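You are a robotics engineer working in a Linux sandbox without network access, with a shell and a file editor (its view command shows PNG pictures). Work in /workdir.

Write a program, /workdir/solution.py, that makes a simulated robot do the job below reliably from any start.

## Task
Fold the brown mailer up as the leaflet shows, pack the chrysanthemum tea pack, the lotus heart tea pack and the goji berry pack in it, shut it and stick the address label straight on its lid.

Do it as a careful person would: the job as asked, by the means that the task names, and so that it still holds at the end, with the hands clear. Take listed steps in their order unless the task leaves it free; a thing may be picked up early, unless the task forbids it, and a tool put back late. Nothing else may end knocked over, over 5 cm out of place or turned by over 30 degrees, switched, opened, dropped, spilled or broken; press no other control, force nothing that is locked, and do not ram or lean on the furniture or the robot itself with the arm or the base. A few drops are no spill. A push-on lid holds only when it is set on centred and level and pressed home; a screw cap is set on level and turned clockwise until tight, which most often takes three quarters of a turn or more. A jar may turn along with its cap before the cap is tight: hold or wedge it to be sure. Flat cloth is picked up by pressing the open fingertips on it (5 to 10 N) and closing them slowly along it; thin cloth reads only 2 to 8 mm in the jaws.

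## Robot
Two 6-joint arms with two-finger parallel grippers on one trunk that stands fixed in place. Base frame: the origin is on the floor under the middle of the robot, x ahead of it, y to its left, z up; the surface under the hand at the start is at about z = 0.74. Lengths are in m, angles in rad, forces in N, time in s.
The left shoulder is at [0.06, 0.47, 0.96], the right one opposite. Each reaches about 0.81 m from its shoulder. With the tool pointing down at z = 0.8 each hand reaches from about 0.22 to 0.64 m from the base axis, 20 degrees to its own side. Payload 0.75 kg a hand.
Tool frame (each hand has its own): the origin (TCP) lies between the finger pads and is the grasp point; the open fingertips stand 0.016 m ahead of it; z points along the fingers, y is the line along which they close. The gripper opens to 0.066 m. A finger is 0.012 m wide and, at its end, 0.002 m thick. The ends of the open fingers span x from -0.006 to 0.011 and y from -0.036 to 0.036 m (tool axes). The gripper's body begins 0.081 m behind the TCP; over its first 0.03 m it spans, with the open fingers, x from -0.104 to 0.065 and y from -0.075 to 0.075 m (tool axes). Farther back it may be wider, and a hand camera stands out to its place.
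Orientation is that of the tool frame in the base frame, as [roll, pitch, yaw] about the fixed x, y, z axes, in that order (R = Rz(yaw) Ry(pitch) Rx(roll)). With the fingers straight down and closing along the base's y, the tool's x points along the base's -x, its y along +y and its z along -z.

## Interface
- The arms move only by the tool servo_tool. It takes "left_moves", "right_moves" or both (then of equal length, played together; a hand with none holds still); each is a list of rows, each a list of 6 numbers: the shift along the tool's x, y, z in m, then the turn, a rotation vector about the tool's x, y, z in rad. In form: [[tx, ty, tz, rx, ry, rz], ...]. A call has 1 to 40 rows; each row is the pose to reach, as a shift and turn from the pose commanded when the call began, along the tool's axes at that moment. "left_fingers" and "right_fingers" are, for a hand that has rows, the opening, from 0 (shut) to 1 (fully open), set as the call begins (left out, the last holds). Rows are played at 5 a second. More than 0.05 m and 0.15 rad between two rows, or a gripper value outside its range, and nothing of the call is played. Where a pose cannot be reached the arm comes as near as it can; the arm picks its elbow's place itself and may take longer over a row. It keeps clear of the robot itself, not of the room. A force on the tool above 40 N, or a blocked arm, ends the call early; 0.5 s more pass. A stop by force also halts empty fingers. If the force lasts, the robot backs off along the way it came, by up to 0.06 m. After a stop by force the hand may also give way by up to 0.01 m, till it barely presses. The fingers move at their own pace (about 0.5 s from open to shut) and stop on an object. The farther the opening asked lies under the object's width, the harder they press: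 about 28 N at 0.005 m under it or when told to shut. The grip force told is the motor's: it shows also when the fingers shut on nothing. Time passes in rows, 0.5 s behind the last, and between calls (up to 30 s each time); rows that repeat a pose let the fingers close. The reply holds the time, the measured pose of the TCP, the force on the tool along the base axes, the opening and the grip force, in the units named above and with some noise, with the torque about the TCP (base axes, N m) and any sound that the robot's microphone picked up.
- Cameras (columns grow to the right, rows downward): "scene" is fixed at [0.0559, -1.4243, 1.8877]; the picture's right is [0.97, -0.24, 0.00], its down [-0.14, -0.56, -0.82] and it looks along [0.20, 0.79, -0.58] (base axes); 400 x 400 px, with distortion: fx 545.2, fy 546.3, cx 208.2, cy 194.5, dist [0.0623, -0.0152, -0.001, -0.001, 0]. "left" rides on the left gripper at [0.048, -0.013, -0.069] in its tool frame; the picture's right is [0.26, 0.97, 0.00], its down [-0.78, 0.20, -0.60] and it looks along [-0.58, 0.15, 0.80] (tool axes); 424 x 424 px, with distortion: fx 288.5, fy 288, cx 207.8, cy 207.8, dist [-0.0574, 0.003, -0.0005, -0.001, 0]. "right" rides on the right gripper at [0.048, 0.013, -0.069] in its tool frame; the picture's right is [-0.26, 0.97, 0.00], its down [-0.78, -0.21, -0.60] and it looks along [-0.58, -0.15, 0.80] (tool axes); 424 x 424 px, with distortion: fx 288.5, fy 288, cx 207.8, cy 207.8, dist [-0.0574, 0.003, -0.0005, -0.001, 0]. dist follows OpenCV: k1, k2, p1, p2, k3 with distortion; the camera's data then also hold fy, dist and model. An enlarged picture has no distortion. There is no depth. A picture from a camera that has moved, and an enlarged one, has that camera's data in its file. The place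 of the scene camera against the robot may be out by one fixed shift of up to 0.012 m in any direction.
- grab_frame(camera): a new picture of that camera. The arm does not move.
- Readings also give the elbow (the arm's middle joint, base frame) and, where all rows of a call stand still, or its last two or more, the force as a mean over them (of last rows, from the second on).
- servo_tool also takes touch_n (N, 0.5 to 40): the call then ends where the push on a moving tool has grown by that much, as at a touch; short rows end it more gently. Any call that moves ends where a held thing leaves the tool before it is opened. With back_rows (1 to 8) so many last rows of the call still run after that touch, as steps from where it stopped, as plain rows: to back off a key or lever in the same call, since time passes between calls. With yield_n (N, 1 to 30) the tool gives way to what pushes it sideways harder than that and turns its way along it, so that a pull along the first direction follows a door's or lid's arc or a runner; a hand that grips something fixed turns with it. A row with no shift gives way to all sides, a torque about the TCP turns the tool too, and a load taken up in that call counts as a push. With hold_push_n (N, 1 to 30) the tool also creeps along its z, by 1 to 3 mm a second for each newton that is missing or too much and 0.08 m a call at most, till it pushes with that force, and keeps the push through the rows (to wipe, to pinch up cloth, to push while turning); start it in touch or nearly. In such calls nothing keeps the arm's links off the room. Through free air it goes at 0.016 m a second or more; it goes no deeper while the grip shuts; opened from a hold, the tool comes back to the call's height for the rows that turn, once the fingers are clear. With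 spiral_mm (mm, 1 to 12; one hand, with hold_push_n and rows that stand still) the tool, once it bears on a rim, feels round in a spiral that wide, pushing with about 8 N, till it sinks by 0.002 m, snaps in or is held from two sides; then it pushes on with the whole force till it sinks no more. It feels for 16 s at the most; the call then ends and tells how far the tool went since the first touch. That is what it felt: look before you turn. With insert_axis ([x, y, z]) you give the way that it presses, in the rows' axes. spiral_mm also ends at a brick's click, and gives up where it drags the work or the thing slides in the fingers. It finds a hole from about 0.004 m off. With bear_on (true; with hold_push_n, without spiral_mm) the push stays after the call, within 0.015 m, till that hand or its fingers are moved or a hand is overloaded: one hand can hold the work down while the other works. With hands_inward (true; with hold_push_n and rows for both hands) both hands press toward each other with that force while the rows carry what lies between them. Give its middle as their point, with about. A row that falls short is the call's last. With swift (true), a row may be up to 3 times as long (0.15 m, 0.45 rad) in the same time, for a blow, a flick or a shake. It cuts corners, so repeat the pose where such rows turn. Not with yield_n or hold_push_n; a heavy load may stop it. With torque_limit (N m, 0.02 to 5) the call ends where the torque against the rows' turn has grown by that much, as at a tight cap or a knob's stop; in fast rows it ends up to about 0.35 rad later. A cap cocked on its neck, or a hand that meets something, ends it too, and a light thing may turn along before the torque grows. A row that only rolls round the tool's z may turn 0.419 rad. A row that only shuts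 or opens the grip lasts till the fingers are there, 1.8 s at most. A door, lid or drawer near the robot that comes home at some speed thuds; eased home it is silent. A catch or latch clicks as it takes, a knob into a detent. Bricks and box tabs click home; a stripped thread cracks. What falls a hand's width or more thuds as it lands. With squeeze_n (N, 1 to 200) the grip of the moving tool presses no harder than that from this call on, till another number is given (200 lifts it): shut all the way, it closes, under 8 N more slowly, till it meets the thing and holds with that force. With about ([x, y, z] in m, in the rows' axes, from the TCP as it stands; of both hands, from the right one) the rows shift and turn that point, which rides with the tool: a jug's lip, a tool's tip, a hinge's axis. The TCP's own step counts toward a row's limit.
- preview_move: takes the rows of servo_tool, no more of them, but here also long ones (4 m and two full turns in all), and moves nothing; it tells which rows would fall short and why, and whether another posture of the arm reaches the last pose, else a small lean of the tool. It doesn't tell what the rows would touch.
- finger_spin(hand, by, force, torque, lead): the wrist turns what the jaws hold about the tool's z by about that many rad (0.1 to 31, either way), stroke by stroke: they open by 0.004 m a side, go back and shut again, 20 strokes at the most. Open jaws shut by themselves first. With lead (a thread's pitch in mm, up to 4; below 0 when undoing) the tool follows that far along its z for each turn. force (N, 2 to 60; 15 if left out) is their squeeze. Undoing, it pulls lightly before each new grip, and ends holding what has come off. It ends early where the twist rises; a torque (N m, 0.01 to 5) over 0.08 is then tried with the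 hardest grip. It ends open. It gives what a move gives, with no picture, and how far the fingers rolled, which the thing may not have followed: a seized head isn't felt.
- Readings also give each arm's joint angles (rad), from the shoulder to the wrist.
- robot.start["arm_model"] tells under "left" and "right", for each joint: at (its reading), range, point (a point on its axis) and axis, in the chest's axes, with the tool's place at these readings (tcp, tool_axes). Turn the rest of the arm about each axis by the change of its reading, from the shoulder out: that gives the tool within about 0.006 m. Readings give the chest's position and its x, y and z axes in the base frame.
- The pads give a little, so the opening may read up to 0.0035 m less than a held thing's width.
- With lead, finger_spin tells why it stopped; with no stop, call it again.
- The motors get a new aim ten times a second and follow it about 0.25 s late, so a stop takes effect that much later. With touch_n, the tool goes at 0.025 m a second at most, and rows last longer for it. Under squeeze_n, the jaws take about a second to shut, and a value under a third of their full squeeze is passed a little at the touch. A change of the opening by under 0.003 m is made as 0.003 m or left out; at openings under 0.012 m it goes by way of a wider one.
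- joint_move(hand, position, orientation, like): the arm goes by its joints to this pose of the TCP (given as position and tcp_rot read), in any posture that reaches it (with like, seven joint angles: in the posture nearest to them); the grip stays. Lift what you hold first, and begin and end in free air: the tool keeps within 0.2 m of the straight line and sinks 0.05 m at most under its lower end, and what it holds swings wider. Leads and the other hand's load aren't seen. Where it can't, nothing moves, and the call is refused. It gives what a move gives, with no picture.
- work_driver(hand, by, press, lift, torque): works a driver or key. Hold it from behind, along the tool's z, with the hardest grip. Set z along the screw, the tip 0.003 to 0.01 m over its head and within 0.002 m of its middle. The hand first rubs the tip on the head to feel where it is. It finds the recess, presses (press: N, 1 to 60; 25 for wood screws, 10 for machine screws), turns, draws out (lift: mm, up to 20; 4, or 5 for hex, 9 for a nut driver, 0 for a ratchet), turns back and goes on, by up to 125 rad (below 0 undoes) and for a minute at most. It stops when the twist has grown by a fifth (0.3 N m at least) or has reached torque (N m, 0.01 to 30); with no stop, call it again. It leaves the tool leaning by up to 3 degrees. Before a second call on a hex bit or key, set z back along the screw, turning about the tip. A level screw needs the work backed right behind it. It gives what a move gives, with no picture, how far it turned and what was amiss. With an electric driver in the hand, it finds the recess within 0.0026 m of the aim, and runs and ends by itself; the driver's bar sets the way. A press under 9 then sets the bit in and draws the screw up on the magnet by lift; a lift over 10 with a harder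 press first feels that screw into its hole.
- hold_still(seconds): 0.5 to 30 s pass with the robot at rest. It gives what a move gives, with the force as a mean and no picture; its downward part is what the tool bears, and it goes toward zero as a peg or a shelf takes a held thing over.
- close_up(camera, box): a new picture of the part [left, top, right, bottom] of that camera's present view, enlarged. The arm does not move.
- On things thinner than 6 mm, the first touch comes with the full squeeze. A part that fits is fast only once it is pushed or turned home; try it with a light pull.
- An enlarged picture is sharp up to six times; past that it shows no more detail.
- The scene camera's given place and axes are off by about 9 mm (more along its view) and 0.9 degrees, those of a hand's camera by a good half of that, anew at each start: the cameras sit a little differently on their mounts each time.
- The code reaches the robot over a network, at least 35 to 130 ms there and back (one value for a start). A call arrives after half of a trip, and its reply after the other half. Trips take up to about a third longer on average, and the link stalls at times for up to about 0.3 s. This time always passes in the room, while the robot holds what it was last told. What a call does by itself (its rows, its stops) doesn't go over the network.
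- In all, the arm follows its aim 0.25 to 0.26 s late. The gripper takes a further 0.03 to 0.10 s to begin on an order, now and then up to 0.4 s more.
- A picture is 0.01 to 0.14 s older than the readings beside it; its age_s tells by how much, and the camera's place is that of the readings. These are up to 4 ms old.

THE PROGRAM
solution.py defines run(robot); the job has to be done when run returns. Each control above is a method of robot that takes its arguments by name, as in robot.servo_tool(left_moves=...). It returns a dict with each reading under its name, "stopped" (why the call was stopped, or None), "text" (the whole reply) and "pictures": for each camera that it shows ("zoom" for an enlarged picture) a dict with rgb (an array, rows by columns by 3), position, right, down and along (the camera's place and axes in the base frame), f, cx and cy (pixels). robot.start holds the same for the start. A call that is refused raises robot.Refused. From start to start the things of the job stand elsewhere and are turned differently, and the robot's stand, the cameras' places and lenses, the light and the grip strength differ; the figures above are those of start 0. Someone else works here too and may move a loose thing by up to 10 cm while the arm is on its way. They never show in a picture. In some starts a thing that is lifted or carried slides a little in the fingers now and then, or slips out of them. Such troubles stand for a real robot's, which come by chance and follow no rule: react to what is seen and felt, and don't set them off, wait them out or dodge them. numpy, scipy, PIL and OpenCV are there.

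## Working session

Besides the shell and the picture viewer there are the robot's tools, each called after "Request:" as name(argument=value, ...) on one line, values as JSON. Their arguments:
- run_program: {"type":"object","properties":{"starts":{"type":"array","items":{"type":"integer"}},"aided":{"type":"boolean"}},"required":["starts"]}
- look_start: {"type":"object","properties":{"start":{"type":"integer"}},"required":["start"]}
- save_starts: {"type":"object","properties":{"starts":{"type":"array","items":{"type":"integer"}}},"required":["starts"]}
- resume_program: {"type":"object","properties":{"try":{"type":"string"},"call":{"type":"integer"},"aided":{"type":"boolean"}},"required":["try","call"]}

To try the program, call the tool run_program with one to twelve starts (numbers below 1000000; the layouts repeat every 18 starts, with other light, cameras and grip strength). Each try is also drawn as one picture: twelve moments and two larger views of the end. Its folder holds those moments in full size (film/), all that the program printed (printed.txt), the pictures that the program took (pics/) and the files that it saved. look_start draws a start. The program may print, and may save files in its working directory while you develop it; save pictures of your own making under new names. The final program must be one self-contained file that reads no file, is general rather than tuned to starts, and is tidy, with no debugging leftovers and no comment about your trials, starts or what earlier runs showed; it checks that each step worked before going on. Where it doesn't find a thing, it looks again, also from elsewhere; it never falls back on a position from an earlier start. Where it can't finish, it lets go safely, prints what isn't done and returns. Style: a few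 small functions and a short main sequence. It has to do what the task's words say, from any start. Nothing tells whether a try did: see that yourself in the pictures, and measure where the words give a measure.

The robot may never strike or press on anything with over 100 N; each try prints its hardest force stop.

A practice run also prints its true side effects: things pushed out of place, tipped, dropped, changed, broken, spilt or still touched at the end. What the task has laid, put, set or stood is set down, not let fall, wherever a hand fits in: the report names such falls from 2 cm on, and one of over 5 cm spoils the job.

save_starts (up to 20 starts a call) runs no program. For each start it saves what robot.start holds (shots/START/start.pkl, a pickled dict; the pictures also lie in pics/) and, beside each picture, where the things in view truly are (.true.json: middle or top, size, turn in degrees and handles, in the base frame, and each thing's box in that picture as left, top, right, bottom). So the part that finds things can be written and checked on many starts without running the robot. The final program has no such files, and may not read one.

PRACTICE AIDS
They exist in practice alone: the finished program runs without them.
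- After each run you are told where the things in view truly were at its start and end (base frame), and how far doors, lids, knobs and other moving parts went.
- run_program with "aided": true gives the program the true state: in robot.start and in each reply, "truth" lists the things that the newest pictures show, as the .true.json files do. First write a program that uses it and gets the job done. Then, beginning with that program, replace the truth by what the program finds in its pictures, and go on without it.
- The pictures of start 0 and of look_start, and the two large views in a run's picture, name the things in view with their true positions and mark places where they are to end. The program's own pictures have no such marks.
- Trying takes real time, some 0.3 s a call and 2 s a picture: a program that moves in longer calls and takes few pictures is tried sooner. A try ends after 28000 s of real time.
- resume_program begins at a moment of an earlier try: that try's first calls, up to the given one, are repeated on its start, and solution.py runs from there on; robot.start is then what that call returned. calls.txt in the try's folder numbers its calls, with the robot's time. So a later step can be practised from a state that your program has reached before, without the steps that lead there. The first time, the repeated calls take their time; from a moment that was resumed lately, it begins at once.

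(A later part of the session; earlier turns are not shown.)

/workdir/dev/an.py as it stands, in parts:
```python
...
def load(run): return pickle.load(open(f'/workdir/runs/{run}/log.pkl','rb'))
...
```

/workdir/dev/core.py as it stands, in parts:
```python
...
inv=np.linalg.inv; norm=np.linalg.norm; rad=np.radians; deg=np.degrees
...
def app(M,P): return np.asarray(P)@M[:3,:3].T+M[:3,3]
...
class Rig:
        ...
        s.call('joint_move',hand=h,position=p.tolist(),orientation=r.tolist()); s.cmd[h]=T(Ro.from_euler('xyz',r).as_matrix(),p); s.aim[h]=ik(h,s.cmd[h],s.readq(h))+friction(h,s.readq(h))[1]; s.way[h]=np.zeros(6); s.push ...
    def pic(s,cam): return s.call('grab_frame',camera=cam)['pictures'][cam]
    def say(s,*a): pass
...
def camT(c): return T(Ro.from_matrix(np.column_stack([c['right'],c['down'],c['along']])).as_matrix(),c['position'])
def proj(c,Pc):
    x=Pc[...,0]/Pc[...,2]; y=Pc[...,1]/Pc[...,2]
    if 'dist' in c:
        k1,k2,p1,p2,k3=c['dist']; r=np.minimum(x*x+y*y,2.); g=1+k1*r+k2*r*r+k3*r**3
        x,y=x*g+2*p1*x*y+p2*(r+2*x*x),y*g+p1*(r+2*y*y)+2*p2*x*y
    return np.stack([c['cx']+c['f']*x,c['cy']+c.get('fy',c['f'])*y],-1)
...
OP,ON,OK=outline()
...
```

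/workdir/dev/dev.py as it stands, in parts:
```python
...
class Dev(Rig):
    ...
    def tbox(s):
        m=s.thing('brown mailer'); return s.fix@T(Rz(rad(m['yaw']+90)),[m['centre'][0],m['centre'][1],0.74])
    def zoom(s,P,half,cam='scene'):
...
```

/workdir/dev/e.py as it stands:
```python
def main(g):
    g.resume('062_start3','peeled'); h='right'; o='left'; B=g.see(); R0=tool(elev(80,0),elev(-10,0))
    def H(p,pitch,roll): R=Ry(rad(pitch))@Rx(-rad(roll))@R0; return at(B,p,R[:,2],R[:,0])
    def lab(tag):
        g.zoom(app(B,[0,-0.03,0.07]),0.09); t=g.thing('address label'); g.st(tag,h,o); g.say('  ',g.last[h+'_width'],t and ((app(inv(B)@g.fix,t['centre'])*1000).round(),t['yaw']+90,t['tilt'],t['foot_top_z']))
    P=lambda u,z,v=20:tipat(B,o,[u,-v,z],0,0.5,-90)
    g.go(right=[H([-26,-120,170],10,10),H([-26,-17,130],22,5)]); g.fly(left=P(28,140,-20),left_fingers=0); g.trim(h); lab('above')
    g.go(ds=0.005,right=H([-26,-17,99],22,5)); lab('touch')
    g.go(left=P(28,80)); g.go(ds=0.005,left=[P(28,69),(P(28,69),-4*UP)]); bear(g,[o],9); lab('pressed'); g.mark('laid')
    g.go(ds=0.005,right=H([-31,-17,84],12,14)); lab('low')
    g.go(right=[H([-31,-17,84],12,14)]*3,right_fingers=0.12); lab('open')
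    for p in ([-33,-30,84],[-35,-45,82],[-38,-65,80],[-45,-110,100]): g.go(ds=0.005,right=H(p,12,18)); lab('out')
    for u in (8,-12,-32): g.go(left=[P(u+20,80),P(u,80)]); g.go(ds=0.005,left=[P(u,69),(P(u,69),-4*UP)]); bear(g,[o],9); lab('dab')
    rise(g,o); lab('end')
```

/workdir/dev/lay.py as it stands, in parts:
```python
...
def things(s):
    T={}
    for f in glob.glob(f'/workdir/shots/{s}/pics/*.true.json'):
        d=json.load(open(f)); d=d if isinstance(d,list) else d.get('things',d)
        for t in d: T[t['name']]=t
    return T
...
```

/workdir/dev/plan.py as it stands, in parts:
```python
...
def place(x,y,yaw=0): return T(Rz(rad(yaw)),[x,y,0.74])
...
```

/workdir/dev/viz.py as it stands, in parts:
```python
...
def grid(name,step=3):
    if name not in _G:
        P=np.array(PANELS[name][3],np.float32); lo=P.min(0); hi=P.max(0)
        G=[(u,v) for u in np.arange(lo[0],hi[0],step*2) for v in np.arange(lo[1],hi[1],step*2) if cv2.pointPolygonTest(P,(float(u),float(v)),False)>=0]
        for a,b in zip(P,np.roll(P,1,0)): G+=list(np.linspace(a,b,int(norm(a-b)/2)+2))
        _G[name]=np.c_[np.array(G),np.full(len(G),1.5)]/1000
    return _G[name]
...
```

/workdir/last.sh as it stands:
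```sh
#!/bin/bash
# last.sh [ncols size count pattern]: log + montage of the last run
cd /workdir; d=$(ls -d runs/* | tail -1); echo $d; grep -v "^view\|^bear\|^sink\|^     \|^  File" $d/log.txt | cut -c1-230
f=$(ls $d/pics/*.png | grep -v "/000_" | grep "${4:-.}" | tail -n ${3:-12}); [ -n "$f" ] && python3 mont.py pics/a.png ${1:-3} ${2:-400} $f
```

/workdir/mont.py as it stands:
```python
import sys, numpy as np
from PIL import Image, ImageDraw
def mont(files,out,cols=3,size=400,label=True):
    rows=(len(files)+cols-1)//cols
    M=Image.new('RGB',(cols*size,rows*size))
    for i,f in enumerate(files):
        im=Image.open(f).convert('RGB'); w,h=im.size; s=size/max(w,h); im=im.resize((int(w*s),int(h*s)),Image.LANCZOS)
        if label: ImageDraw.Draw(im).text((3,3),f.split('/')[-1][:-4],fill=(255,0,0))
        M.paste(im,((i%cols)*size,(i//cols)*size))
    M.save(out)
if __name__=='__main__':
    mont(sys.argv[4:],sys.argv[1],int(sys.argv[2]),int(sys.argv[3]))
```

```bash
cd /workdir; ./last.sh 5 280 15 | sed 's/back=.*//' | cut -c1-200 | tail -30
```

```text
runs/064_start3
above #635 r[-26 -17 129] F[ 1 -1 -4] l[ 30 22 139] F[-5 6 0] box[0 0]0 
   0.0 (array([  1., -21., 114.]), 2.0, 29, [0.833, 0.876])
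touch #637 r[-27 -16 98] F[-3 -2 3] l[ 30 22 140] F[-4 4 0] box[0 0]0 
   0.0 (array([  0., -20.,  86.]), 2.0, 25, [0.807, 0.846])
pressed #641 r[-25 -16 97] F[0 0 0] l[ 27 -22 71] F[ 0 -1 7] box[ 0 -1]0 
   0.0 (array([  1., -21.,  85.]), 2.0, 50, [0.806, 0.844])
MARK laid 642 t 831.2
low #644 r[-31 -16 85] F[ 2 -1 -3] l[ 27 -22 71] F[ 0 2 12] box[0 0]0 
   0.0001 (array([ -3., -21.,  80.]), 3.0, 31, [0.806, 0.834])
open #646 r[-32 -16 84] F[ 3 1 -4] l[ 27 -21 70] F[ 1 -2 6] box[0 0]0 
   0.0081 (array([ -2., -21.,  79.]), 0.0, 22, [0.806, 0.832])
out #648 r[-33 -27 84] F[ 2 2 -5] l[ 27 -21 70] F[ 1 -2 6] box[0 0]0 
   0.0081 (array([ -2., -21.,  79.]), 0.0, 19, [0.806, 0.831])
out #650 r[-34 -42 83] F[ 2 3 -4] l[ 27 -21 70] F[ 1 -1 7] box[0 0]0 
   0.0081 (array([ -4., -21.,  75.]), 0.0, 11, [0.806, 0.824])
out #652 r[-38 -63 80] F[ 2 3 -5] l[ 27 -21 70] F[ 1 -2 7] box[0 0]0 
   0.0081 (array([ -5., -21.,  67.]), 0.0, 2, [0.806, 0.808])
out #654 r[ -43 -109 100] F[ 3 2 -4] l[ 27 -21 70] F[ 1 -2 6] box[0 0]0 
   0.0081 (array([ -5., -21.,  67.]), 0.0, 2, [0.806, 0.808])
dab #657 r[ -43 -110 100] F[ 3 3 -5] l[ 8 -20 69] F[-1 4 11] box[-1 0]0 
   0.0081 (array([ -5., -20.,  66.]), 0.0, 2, [0.804, 0.808])
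dab #662 r[ -43 -111 100] F[ 2 2 -3] l[-14 -21 68] F[-1 1 7] box[-1 0]0 
   0.0081 (array([ -5., -20.,  66.]), 0.0, 2, [0.804, 0.808])
dab #665 r[ -44 -111 100] F[ 1 1 -3] l[-33 -17 67] F[-2 3 10] box[-1 0]0 
   0.0081 (array([ -5., -20.,  66.]), 0.0, 2, [0.804, 0.808])
end #667 r[ -44 -111 101] F[ 2 1 -4] l[-31 -20 125] F[ 0 1 -3] box[-1 0]0 
   0.0081 (array([ -5., -20.,  66.]), 0.0, 2, [0.804, 0.808])
```

View /workdir/pics/a.png

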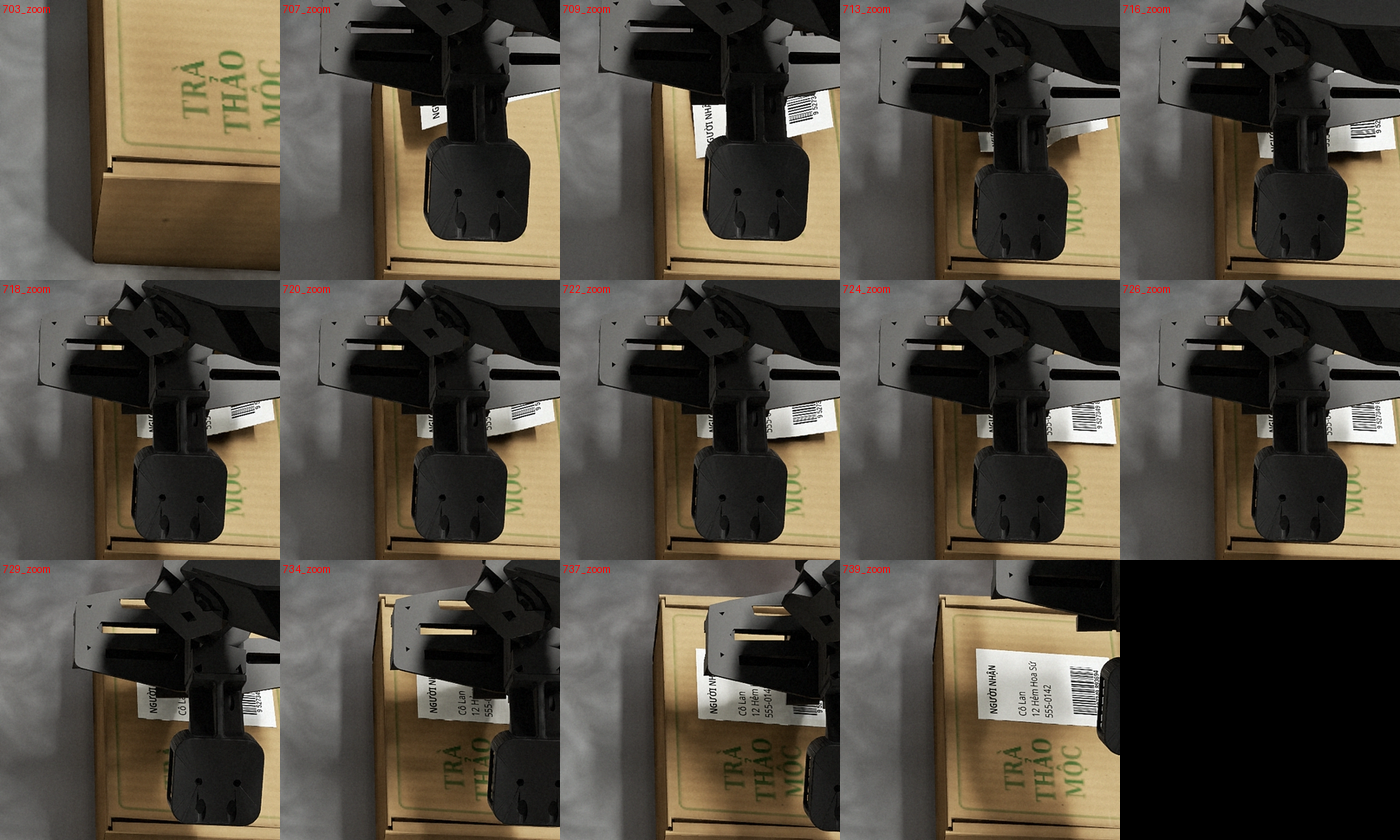

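View /workdir/runs/064_start3/film.png

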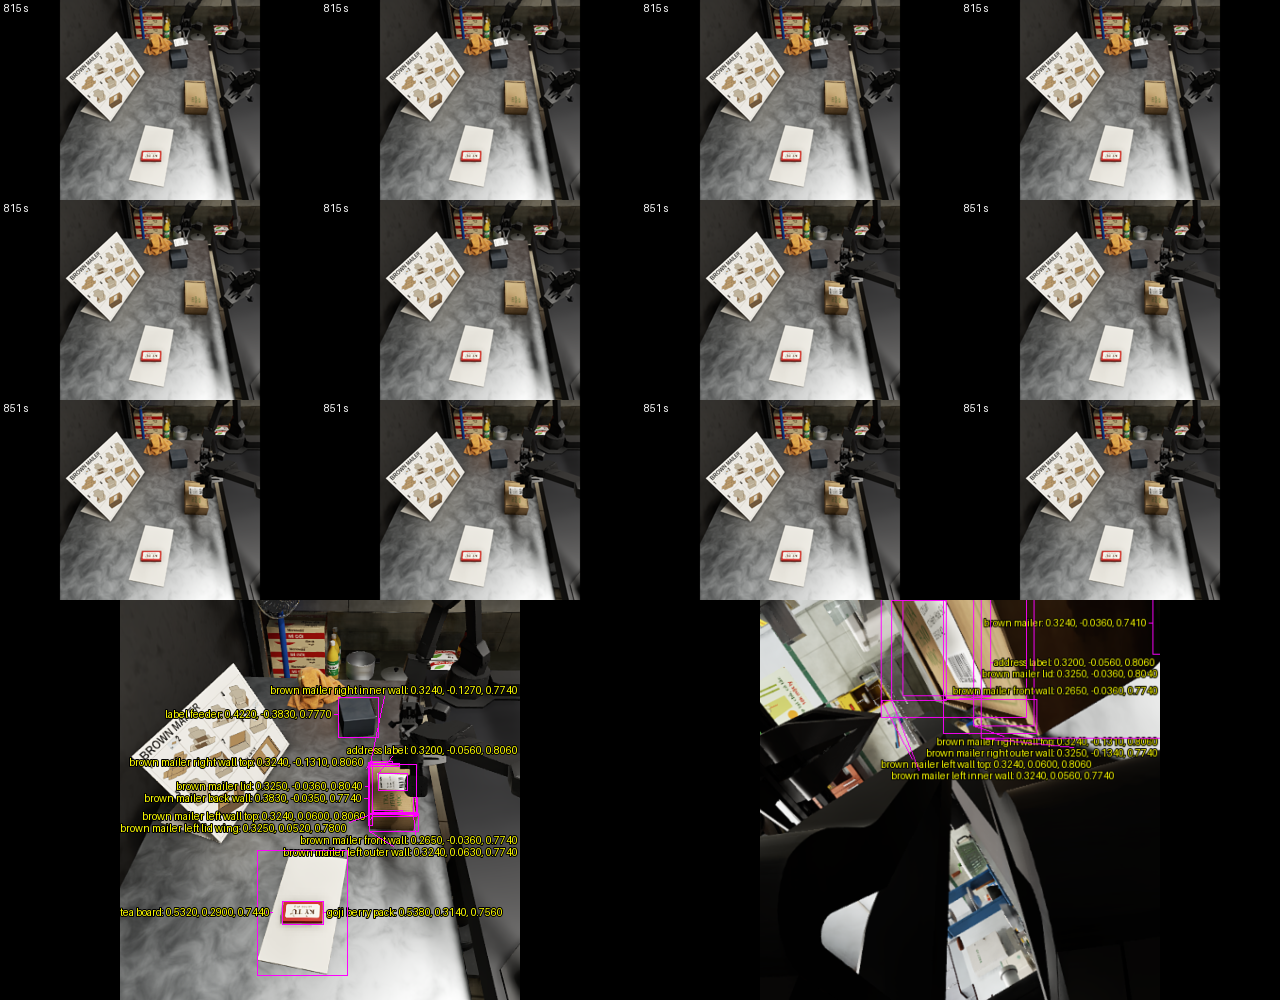

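```bash
cd /workdir; cp dev/e.py dev/e_label.py; cat dev/lay.py; cat dev/sel.py | head -35; python3 mont.py pics/a.png 6 260 $(for n in $(seq 0 17); do echo shots/$n/pics/000_scene.png; done)
```

```text
import json,glob,numpy as np
def things(s):
    T={}
    for f in glob.glob(f'/workdir/shots/{s}/pics/*.true.json'):
        d=json.load(open(f)); d=d if isinstance(d,list) else d.get('things',d)
        for t in d: T[t['name']]=t
    return T
if __name__=='__main__':
    t=things(0); print({k:v for k,v in t.items() if 'mailer ' not in k and 'pack' not in k}); print(t['goji berry pack'])
    names=set()
    for s in range(18): names|=set(things(s))
    print([n for n in names if 'mailer' not in n])
from an5 import *
rng=np.random.default_rng(1); h='right'; s=-1
c=dict(f=288.5,cx=207.8,cy=207.8)
FM=np.ones((424,424),bool); m=np.zeros((424,424),np.uint8); cv2.fillPoly(m,[np.array([(0,215),(115,155),(130,190),(80,424),(0,424)]),np.array([(424,105),(310,103),(310,145),(424,380)])],1); FM=m==0
def info(q,B):
    def pr(x):
        Pc=app(inv(fk(h,q+x[:6])[0]@X0[h]@expT(x[6:12]))@B@expT(np.array([x[12],x[13],0,0,0,x[14]])),OP); return proj(c,Pc),Pc
    p,Pc=pr(np.zeros(15)); ok=(Pc[:,2]>0.05)&(p>5).all(1)&(p<419).all(1); ok[ok]=FM[p[ok,1].astype(int),p[ok,0].astype(int)]
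    if ok.sum()<130: return None
    J=np.stack([(pr(np.eye(15)[k]*1e-5)[0]-p)[ok].ravel()/1e-5 for k in range(15)],1); return J.T@J/1.5**2
Bs=[T(Rz(rad(a)),[x,y,0.74]) for x,y,a in [(0.33,0.13,-29),(0.35,-0.09,27),(0.28,0,0)]]
C=[]
while len(C)<400:
    p=np.array([rng.uniform(0.26,0.46),s*rng.uniform(0.10,0.3),rng.uniform(0.88,1.03)]).round(2)
    az,el,a=rng.integers(0,36)*10,rng.integers(9,19)*5,rng.integers(0,12)*30; M=T(tool(elev(az,el),[np.cos(rad(a)),np.sin(rad(a)),0]),p); q=ik(h,M)
    if not okq(q,0.15) or abs(q[3])>1.4 or abs(q[5])>1.7 or q[4]<0.4 or q[2]<0.6: continue
    pts=app(M,[[-0.115,0,-0.13],[0.07,0,-0.07],[0,0.08,-0.09],[0,-0.08,-0.09],[0,0,-0.2]])
    if pts[:,1].max()>-0.06 or pts[:,0].max()>0.52: continue
    I=[info(q,B) for B in Bs]
    if any(i is None for i in I): continue
    C.append((q,I,p,az,el,a))
W=[]
while len(W)<40:
    p=np.array([rng.uniform(0.2,0.5),s*rng.uniform(0.,0.25),rng.uniform(0.76,0.9)]); a=rng.uniform(0,6.3); M=T(tool(elev(rng.uniform(0,180),rng.uniform(40,90)),[np.cos(a),np.sin(a),0]),p); q=ik(h,M)
    if okq(q): 
        f=lambda x:(inv(Bs[2]@expT(np.array([x[12],x[13],0,0,0,x[14]])))@fk(h,q+x[:6])[0])[:3,3]; W.append(np.stack([(f(np.eye(15)[k]*1e-5)-f(np.zeros(15)))/1e-5 for k in range(15)],1))
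W=np.vstack(W); P0=np.diag(1/np.array([.015,.005,.008,.025,.035,.015,.001,.001,.001,.01,.01,.01,.02,.02,.05])**2)
def cost(S): return np.mean([np.sqrt(np.trace(W@inv(P0+sum(C[i][1][k] for i in S))@W.T)/40) for k in range(3)])*1000
S=[]
for n in range(6):
    S.append(min(range(len(C)),key=lambda i:cost(S+[i]))); print(cost(S),C[S[-1]][0].round(2),C[S[-1]][2:])
```

View /workdir/pics/a.png

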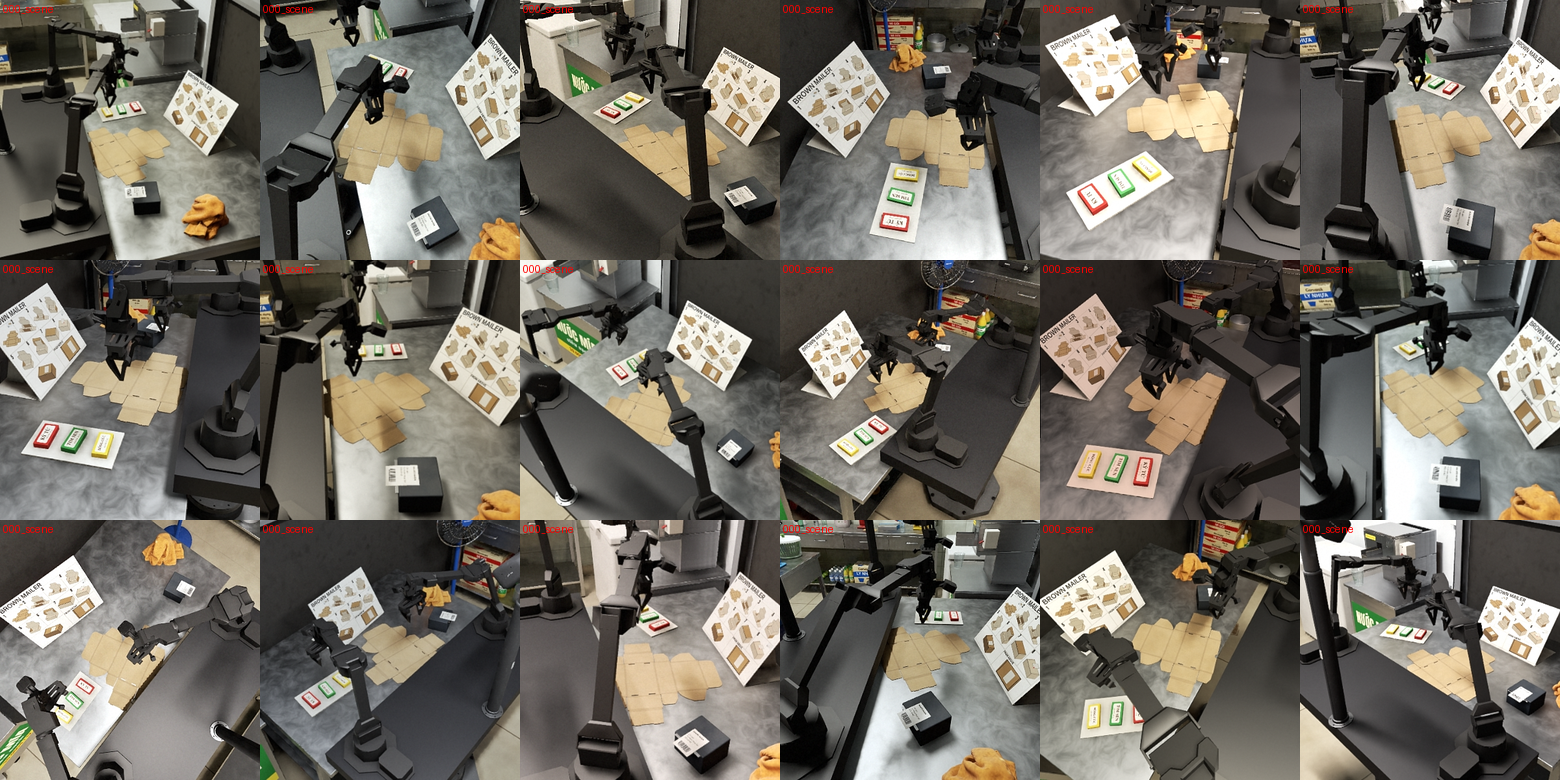

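```bash
cd /workdir/dev; cat > p1.py <<'E'
from plan import *
from lay import things
import matplotlib; matplotlib.use('Agg'); import matplotlib.pyplot as pl
rect=lambda c,a,w,h:app(place(c[0],c[1],a),[[-w,-h,0],[w,-h,0],[w,h,0],[-w,h,0],[-w,-h,0]])[:,:2]
f,ax=pl.subplots(3,6,figsize=(17,11))
for n in range(18):
    t=things(n); m=t['brown mailer']; A=ax.flat[n]; P=[t[k] for k in t if 'pack' in k]; C=np.array([p['centre'] for p in P])
    B=place(*m['centre'][:2],m['yaw']+90); o=app(B,OP); A.plot(-o[:,1],o[:,0],'.',ms=1,c='brown')
    if 'tea board' in t: b=t['tea board']; r=rect(b['centre'],b['yaw'],.075,.135); A.plot(-r[:,1],r[:,0],'k')
    elif len(P)==3:
        d=np.linalg.svd(C[:,:2]-C[:,:2].mean(0))[2][0]; r=rect(C.mean(0),deg(np.arctan2(d[1],d[0]))+90,.075,.135); A.plot(-r[:,1],r[:,0],'gray')
    for p in P: r=rect(p['centre'],p['yaw'],.045,.0225); A.plot(-r[:,1],r[:,0],'g')
    l=t.get('address label')
    if l: L=place(*l['centre'][:2],l['yaw']+90); r=rect(app(L,[.04,0,0]),l['yaw']+90,.053,.05); A.plot(-r[:,1],r[:,0],'b')
    A.set_xlim(-.62,.58); A.set_ylim(.1,.75); A.set_aspect('equal'); A.set_title(n); A.grid(); A.set_xticks(np.arange(-.6,.6,.2))
f,ax=f,ax; f.set_size_inches(20,7); f.tight_layout(); f.savefig('../pics/a.png',dpi=80)
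E
python3 p1.py
```

```text
Traceback (most recent call last):
  File "/workdir/dev/p1.py", line 3, in <module>
    import matplotlib; matplotlib.use('Agg'); import matplotlib.pyplot as pl
    ^^^^^^^^^^^^^^^^^
ModuleNotFoundError: No module named 'matplotlib'
```

View /workdir/pics/a.png

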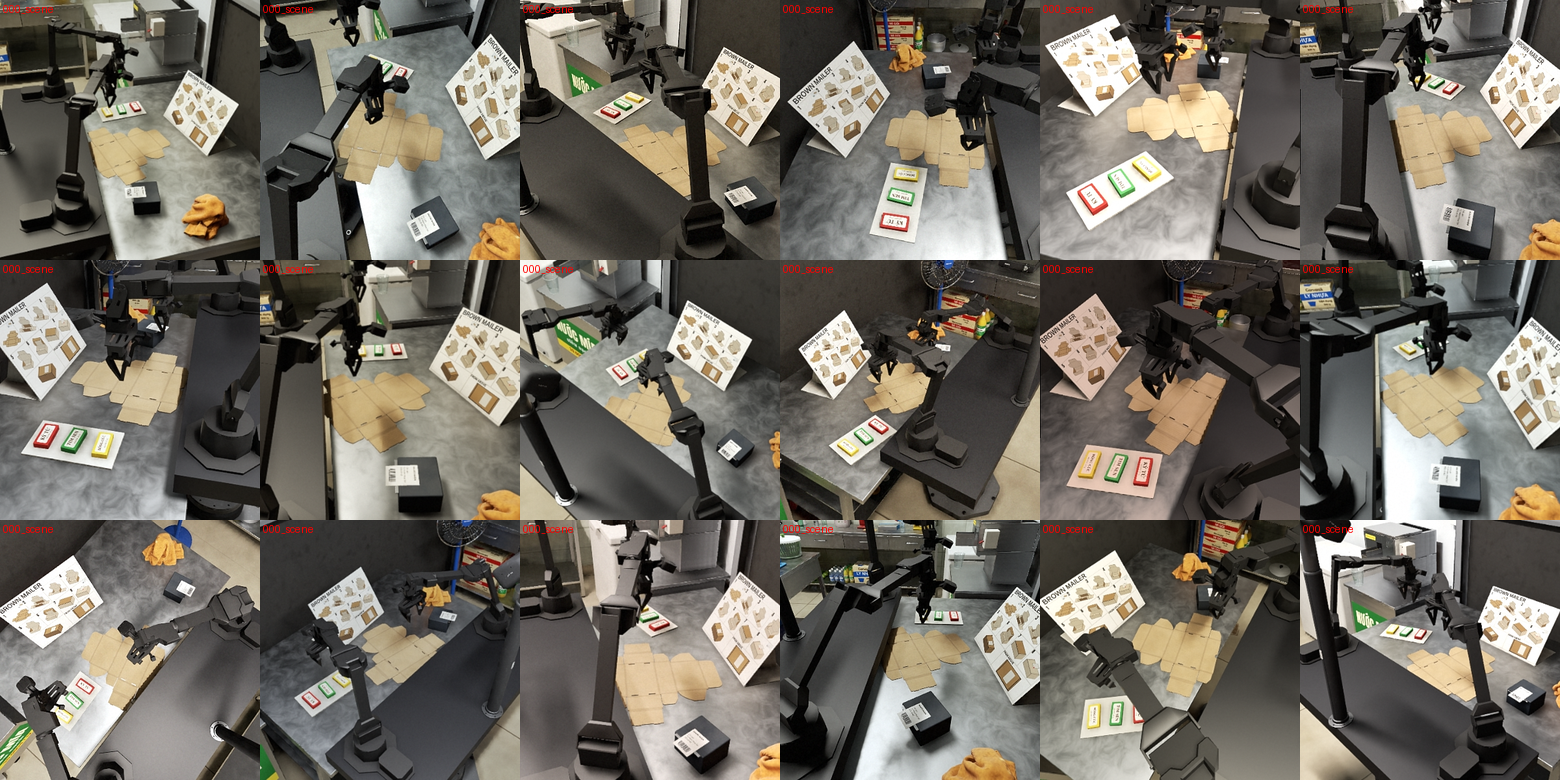

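```bash
cd /workdir/dev; cat > p1.py <<'E'
from plan import *
from lay import things
def rect(c,a,w,h):
    t=np.linspace(-1,1,40); P=np.vstack([np.c_[w*t,h+0*t],np.c_[w*t,-h+0*t],np.c_[w+0*t,h*t],np.c_[-w+0*t,h*t]]); return app(place(c[0],c[1],a),np.c_[P,0*P[:,0]])[:,:2]
def span(x,O,side,umax=1):
    P=OP[OP[:,0]<umax]; d=np.abs(P[:,None,0]+x-O[None,:,0])<0.004; y=O[None,:,1]-P[:,None,1]
    return (y[d].min() if side>0 else y[d].max())*1000 if d.any() else side*999
for n in range(18):
    t=things(n); m=t['brown mailer']; P=[t[k] for k in t if 'pack' in k]; C=np.array([p['centre'] for p in P])
    if 'tea board' in t: b=t['tea board']; r=rect(b['centre'],b['yaw'],.075,.135)
    elif len(P)==3:
        d=np.linalg.svd(C[:,:2]-C[:,:2].mean(0))[2][0]; r=rect(C.mean(0),deg(np.arctan2(d[1],d[0]))+90,.075,.135)
    else: r=None
    l=t.get('address label'); f=None
    if l: L=place(*l['centre'][:2],l['yaw']+90); f=rect(app(L,[.04,0,0]),l['yaw']+90,.053,.05)
    print(n,np.round(m['centre'][:2],3),'feeder',f is not None and [round(span(x,f,-1)) for x in (.3,.372)],'board',r is not None and [round(span(x,r,1,u)) for x,u in ((.3,1),(.372,.17),(.33,.12))], 'packs',(C[:,:2]*1000).round().astype(int).tolist(),[round(p['yaw']) for p in P])
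E
python3 p1.py
```

```text
0 [ 0.31 -0.05] feeder [-125, -125] board [7, 9, 8] packs [[338, 320], [426, 327], [514, 334]] [-82, -89, -83]
1 [0.36 0.02] feeder [-213, -135] board [107, 82, 146] packs [[442, 427], [504, 364], [566, 302]] [-132, -139, -133]
2 [ 0.31 -0.03] feeder [-127, -130] board [36, 36, 36] packs [[526, 383], [440, 367], [353, 352]] [103, 96, 102]
3 [ 0.33 -0.  ] feeder [-168, -97] board [14, 11, 18] packs [[521, 203], [532, 290], [543, 378]] [-4, -11, -5]
4 [0.33 0.01] feeder [-57, -55] board [137, 85, 114] packs [[429, 374], [480, 445], [532, 516]] [-33, -40, -34]
5 [ 0.28 -0.01] feeder [-136, -132] board [70, 53, 100] packs [[399, 431], [457, 364], [514, 297]] [-136, -143, -137]
6 [0.31 0.1 ] feeder [52, 49] board [157, 155, 156] packs [[397, 464], [485, 462], [573, 460]] [-88, -95, -89]
7 [0.3  0.04] feeder [-118, -61] board [126, 117, 122] packs [[364, 433], [451, 423], [538, 413]] [-93, -101, -94]
8 [0.32 0.04] feeder [-162, -78] board [112, 42, 51] packs [[597, 312], [511, 332], [426, 352]] [80, 73, 79]
9 [0.33 0.14] feeder [67, 84] board [146, 142, 147] packs [[344, 609], [325, 523], [307, 437]] [171, 164, 170]
10 [0.29 0.1 ] feeder False board [114, 119, 118] packs [[497, 476], [411, 454], [326, 432]] [108, 101, 107]
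11 [ 0.35 -0.09] feeder [-247, -181] board [-32, -32, -39] packs [[339, 283], [416, 325], [493, 367]] [-58, -65, -59]
12 [0.29 0.01] feeder [-193, -182] board [-22, -24, -23] packs [[418, 436], [423, 348], [428, 260]] [-174, 179, -175]
13 [ 0.33 -0.07] feeder [-109, -100] board [77, -6, -2] packs [[461, 272], [469, 359], [477, 447]] [-2, -9, -3]
14 [ 0.3  -0.01] feeder [-115, -102] board [113, 10, 93] packs [[440, 478], [463, 393], [486, 308]] [-162, -169, -163]
15 [0.28 0.04] feeder [-59, -33] board [73, 74, 74] packs [[334, 383], [422, 386], [510, 389]] [-85, -92, -86]
16 [ 0.36 -0.05] feeder [-176, -93] board [77, 5, 37] packs [[546, 426], [476, 374], [405, 322]] [129, 122, 128]
17 [0.36 0.03] feeder [-173, -90] board [152, 150, 233] packs [[454, 529], [492, 449], [530, 370]] [-151, -158, -152]
```

```bash
cd /workdir; ls runs/060_start3 | head -20; for r in 013 014 023 032 041 047 050 057 058 060; do f=$(ls -d runs/${r}_*| head -1); echo "== $r"; for c in $f/*.py; do [ -f $c ] && sed -n '/^def main/,$p' $c | cut -c1-330; done; done
```

```text
calls.txt
film
film.png
log.pkl
log.txt
mark_shut.pkl
pics
printed.txt
solution.py
== 013
def main(g):
    var=variant(); g.begin(); B=g.B; R=B[:3,:3]; up=np.array([0,0,1.])
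    s=-1; n=np.array([.94,s*.345,0]); t=np.array([-.345,s*.94,0]); c=np.array([226.5,s*102.5,0])
    H=lambda z:at(B,[-20,40,z],[0.25,-0.6,-1],[-1,0,0])
    if var==0: w=0.03; z=-up-0.18*n-0.45*t; x=t; tip=np.array([0.008,0,0.0155]); tip[1]=np.sign(tool(z,x)[:,1]@n)*w/2
    else: w=0; z=-up-0.0*n-0.45*t; x=-n; tip=np.array([0.008,0,0.0155]); tip[1]=np.sign(tool(z,x)[:,1]@t)*0.002
    P=lambda p:at(B,p,z,x,tip); st=lambda tag:g.st(tag,'right',tip=tip)
    g.fly(left=H(120),right=P(c+8*n+120*up),left_fingers=0,right_fingers=w/0.066); g.go(left=H(15),right=P(c+8*n+8*up)); g.trim('left','right'); g.pic('scene'); st('low')
    g.go(left=[H(3),(H(3),[0,0,-15])],right=[P(c+8*n),(P(c+8*n),[0,0,-1])],ds=0.006); g.st('hold','left'); st('down')
    F=[8,8,12][var]
    g.go(right=[(P(c),[0,0,-1]),(P(c),R@(-F*n)-up)],ds=0.003); st('load'); g.pic('right'); g.mark('load')
    for a in [2,5,10,20,35,50,65,80]:
        Fr=frames({'back':a})['back']; f=F if a<10 else F*0.6
        g.go(right=(P(app(Fr,c/1000)*1000),R@Fr[:3,:3]@(-f*n+1.5*up)),ds=0.008); st(f'a{a}')
        if a in(20,80): g.pic('right'); g.zoom(app(B,[0.12,0,0.06]),0.2)
    p=spot({'back':80},'back',*c); g.go(right=[P(p+[0,0,40]),P(p+[0,-100,40])]); g.pic('scene'); st('off'); g.st('hold','left')
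    # front wall
    tip=np.array([0.008,0,0.0155]); z=[[0,.25,-1],[0.1,0.25,-1],[0,0.25,-1]][var]; P=lambda p:at(B,p,z,[1,0,0],tip); c=np.array([-124,-45,0.]); n=np.array([-1.,0,0])
    g.fly(right=P(c+[0,-100,150]),right_fingers=0); g.go(right=[P(c+6*n+60*up),P(c+6*n+8*up)]); g.trim('right'); st('low')
    g.go(right=[P(c+6*n),(P(c+6*n),[0,0,-1]),(P(c),[0,0,-1]),(P(c),R@(-F*n)-up)],ds=0.003); st('load'); g.pic('right')
    for a in [4,10,20,35,50,65,80]:
        Fr=frames({'front':a})['front']; f=F if a<30 else F*0.6
        g.go(right=(P(app(Fr,c/1000)*1000),R@Fr[:3,:3]@(-f*n+3*up)),ds=0.005); st(f'a{a}')
    g.pic('right'); g.zoom(app(B,[0,0,0.06]),0.2)
    p=spot({'front':80},'front',*c); g.go(right=[P(p+[0,0,30]),P(p+[0,-100,60])]); g.pic('scene'); st('off'); g.st('hold','left'); g.mark('end')
== 014
def main(g):
    g.resume('013_start3','cal'); g.see(); slide(g,place(0.31,-0.01)); g.mark('A')
    lift_lid(g,'right'); rise(g,'left'); g.mark('lid')
    slide(g,place(0.375,-0.02)); g.mark('B'); lift_front(g,'right'); g.mark('front')
== 023
def main(g):
    g.resume('014_start3','A'); lift_lid(g,'right'); g.see('back'); g.st('lid'); rise(g,'left',dz=0.02)
    hold(g,'left',0,10,force=8,x=V); drag(g,'left',[0.06,0,0]); rise(g,'left',dz=0.1); g.see('back'); g.say(g.B[:3,3]); g.mark('B')
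    fold_back(g,'right'); g.mark('back')
== 032
def main(g):
    g.resume('023_start3','B'); g.see('back','lid'); g.st('start'); park(g,*SIDE); look(g)
    lift_front(g,'right'); g.mark('prised'); fold_front(g,'right'); rise(g,'left',dz=0.1); park(g,*SIDE); look(g); g.mark('front')
    fold_back(g,'right'); rise(g,'left',dz=0.1); park(g,*SIDE); look(g,'front','bearL','bearR','fearL','fearR'); g.say(g.ang); g.mark('back')
== 041
def main(g):
    g.resume('032_start3','front'); g.see('back'); slide(g,place(0.33,-0.025),170); park(g,*SIDE); look(g)
    fold_back(g,'right'); leave(g,'left'); park(g,'right'); look(g); g.mark('back'); h='left'
    press(g,OTHER[h],-8,150,0,0,0,22,1); front_ear(g,h); park(g,h); back_ear(g,h); right_back(g,h); park(g,h); g.mark('earsL')
    lift_side(g,h); g.mark('liftL'); roll_side(g,h); park(g,h); leave(g,'right'); look(g); g.mark('sideL')
== 047
def main(g):
    g.resume('041_start3','liftL'); g.clicks=0; h='left'; roll_side(g,h); park(g,h); leave(g,'right'); look(g); g.mark('sideL')
    h='right'; clamp(g,'left'); g.see(); front_ear(g,h); park(g,h); g.mark('fearR'); back_ear(g,h); park(g,h); g.mark('earsR'); lift_side(g,h); g.mark('liftR'); roll_side(g,h); park(g,h); g.mark('sideR')
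== 050
def main(g):
    g.resume('047_start3','earsR'); unclamp(g,'left'); park(g,'left'); clamp(g,'left'); h='right'; lift_side(g,h); park(g,h); g.mark('liftR')
    roll_side(g,h); park(g,h); unclamp(g,'left'); park(g,'left'); look(g); g.mark('sideR')
== 057
def main(g):
    g.resume('050_start3','sideR'); import sys; sys.path.insert(0,'/workdir/dev'); import plan; plan.ROOM.clear(); g.bias={h:np.zeros(6) for h in SIDE}; [g.sync(h) for h in SIDE]; seat(g,'right'); park(g,'right')
    for h in SIDE:
        g.see(); press(g,OTHER[h],-15,8,-0.15,0.12,-90,22); fold_wing(g,h); park(g,h); leave(g,OTHER[h])
    g.mark('wings'); g.see()
    for v,n in zip((-31,31,0),('chrysanthemum tea pack','lotus heart tea pack','goji berry pack')):
        g.fly(left=over(g.B,115,250,-10)); g.zoom(np.array([.53,.29,.75]),0.15); t=g.thing(n); g.say(t)
        pack(g,'left',g.fix@place(*t['centre'][:2],t['yaw']),v)
        if v>0: spread(g,'left')
        g.go(left=[over(g.B,120,0,-10),over(g.B,120,250,-10)])
    park(g,'left'); look(g); g.mark('packed')
    press(g,'right',10,95,0,0.9,-90,18,z=68); fold_tuck(g,'left'); g.ang['tuck']=58; g.mark('open')
    shut(g,'left'); park(g,*SIDE); look(g); g.mark('shut')
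== 058
def main(g):
    g.resume('057_start3','wings'); import sys; sys.path.insert(0,'/workdir/dev'); import plan; plan.ROOM.clear(); g.see()
    for v,(n,x,y,a) in zip((-31,31,0),(('chrysanthemum tea pack',.521,.203,-4),('lotus heart tea pack',.532,.29,-11),('goji berry pack',.543,.378,-5))):
        pack(g,'left',g.fix@place(x,y,a),v,n)
        if v>0: spread(g,'left')
        g.go(left=[over(g.B,115,0,-20),over(g.B,105,230,-20)])
    park(g,'left'); look(g); g.mark('packed')
    press(g,'right',10,95,0,0.9,-90,18,z=68); fold_tuck(g,'left'); g.ang['tuck']=55; g.mark('open')
    shut(g,'left'); park(g,*SIDE); look(g); g.mark('shut')
== 060
def main(g):
    g.resume('058_start3','open'); import sys; sys.path.insert(0,'/workdir/dev'); import plan; plan.ROOM.clear(); bear(g,['right'],24)
    shut(g,'left'); park(g,*SIDE); look(g); g.mark('shut')
```

```bash
cd /workdir/dev; cat > p1.py <<'E'
from plan import *
import pickle
X,Y=np.meshgrid(np.linspace(.78,.1,200),np.linspace(.55,-.55,324),indexing='ij'); P=np.stack([X,Y,X*0+.74],-1); out=[]
for n in range(18):
    c=pickle.load(open(f'/workdir/shots/{n}/start.pkl','rb'))['pictures']['scene']; p=proj(c,app(inv(camT(c)),P)).astype(np.float32); im=cv2.remap(c['rgb'],p[...,0],p[...,1],1)
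    im=(255*(im/255.)**.6).astype(np.uint8)
    for x in (.2,.25,.6,.65): im[int((.78-x)/.68*199),::4]=(255,0,0)
    cv2.putText(im,str(n),(3,15),0,.5,(0,255,0)); out.append(im)
out+=[out[0]*0]*2
cv2.imwrite('../pics/a.png',np.vstack([np.hstack(out[i:i+5]) for i in range(0,20,5)])[...,::-1])
E
python3 p1.py
```

```text
(no output)
```

View /workdir/pics/a.png

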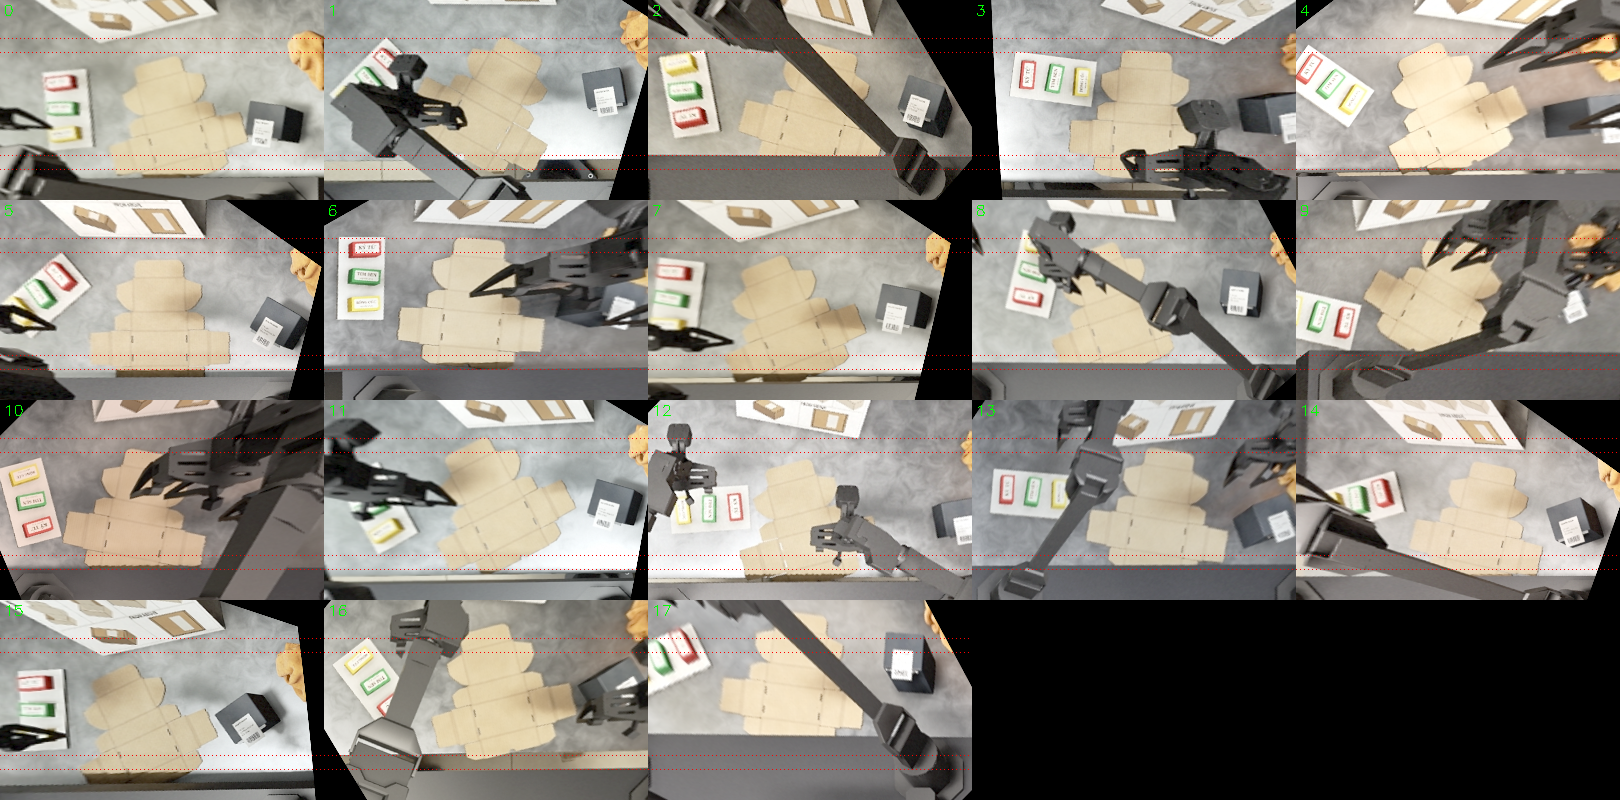

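```bash
cd /workdir
python3 mont.py pics/a.png 5 320 $(ls runs/032_start3/pics/*_left.png | tail -n +2 | head -2) $(ls runs/032_start3/pics/*_right.png | tail -n +2 | head -2) $(ls runs/041_start3/pics/*_left.png | tail -1) $(ls runs/041_start3/pics/*_right.png | tail -1) $(ls runs/050_start3/pics/*_left.png | tail -1) $(ls runs/058_start3/pics/*_right.png | head -2 | tail -1)  $(ls runs/060_start3/pics/*_left.png | tail -1) $(ls runs/060_start3/pics/*_right.png | tail -1)
```

```text
(no output)
```

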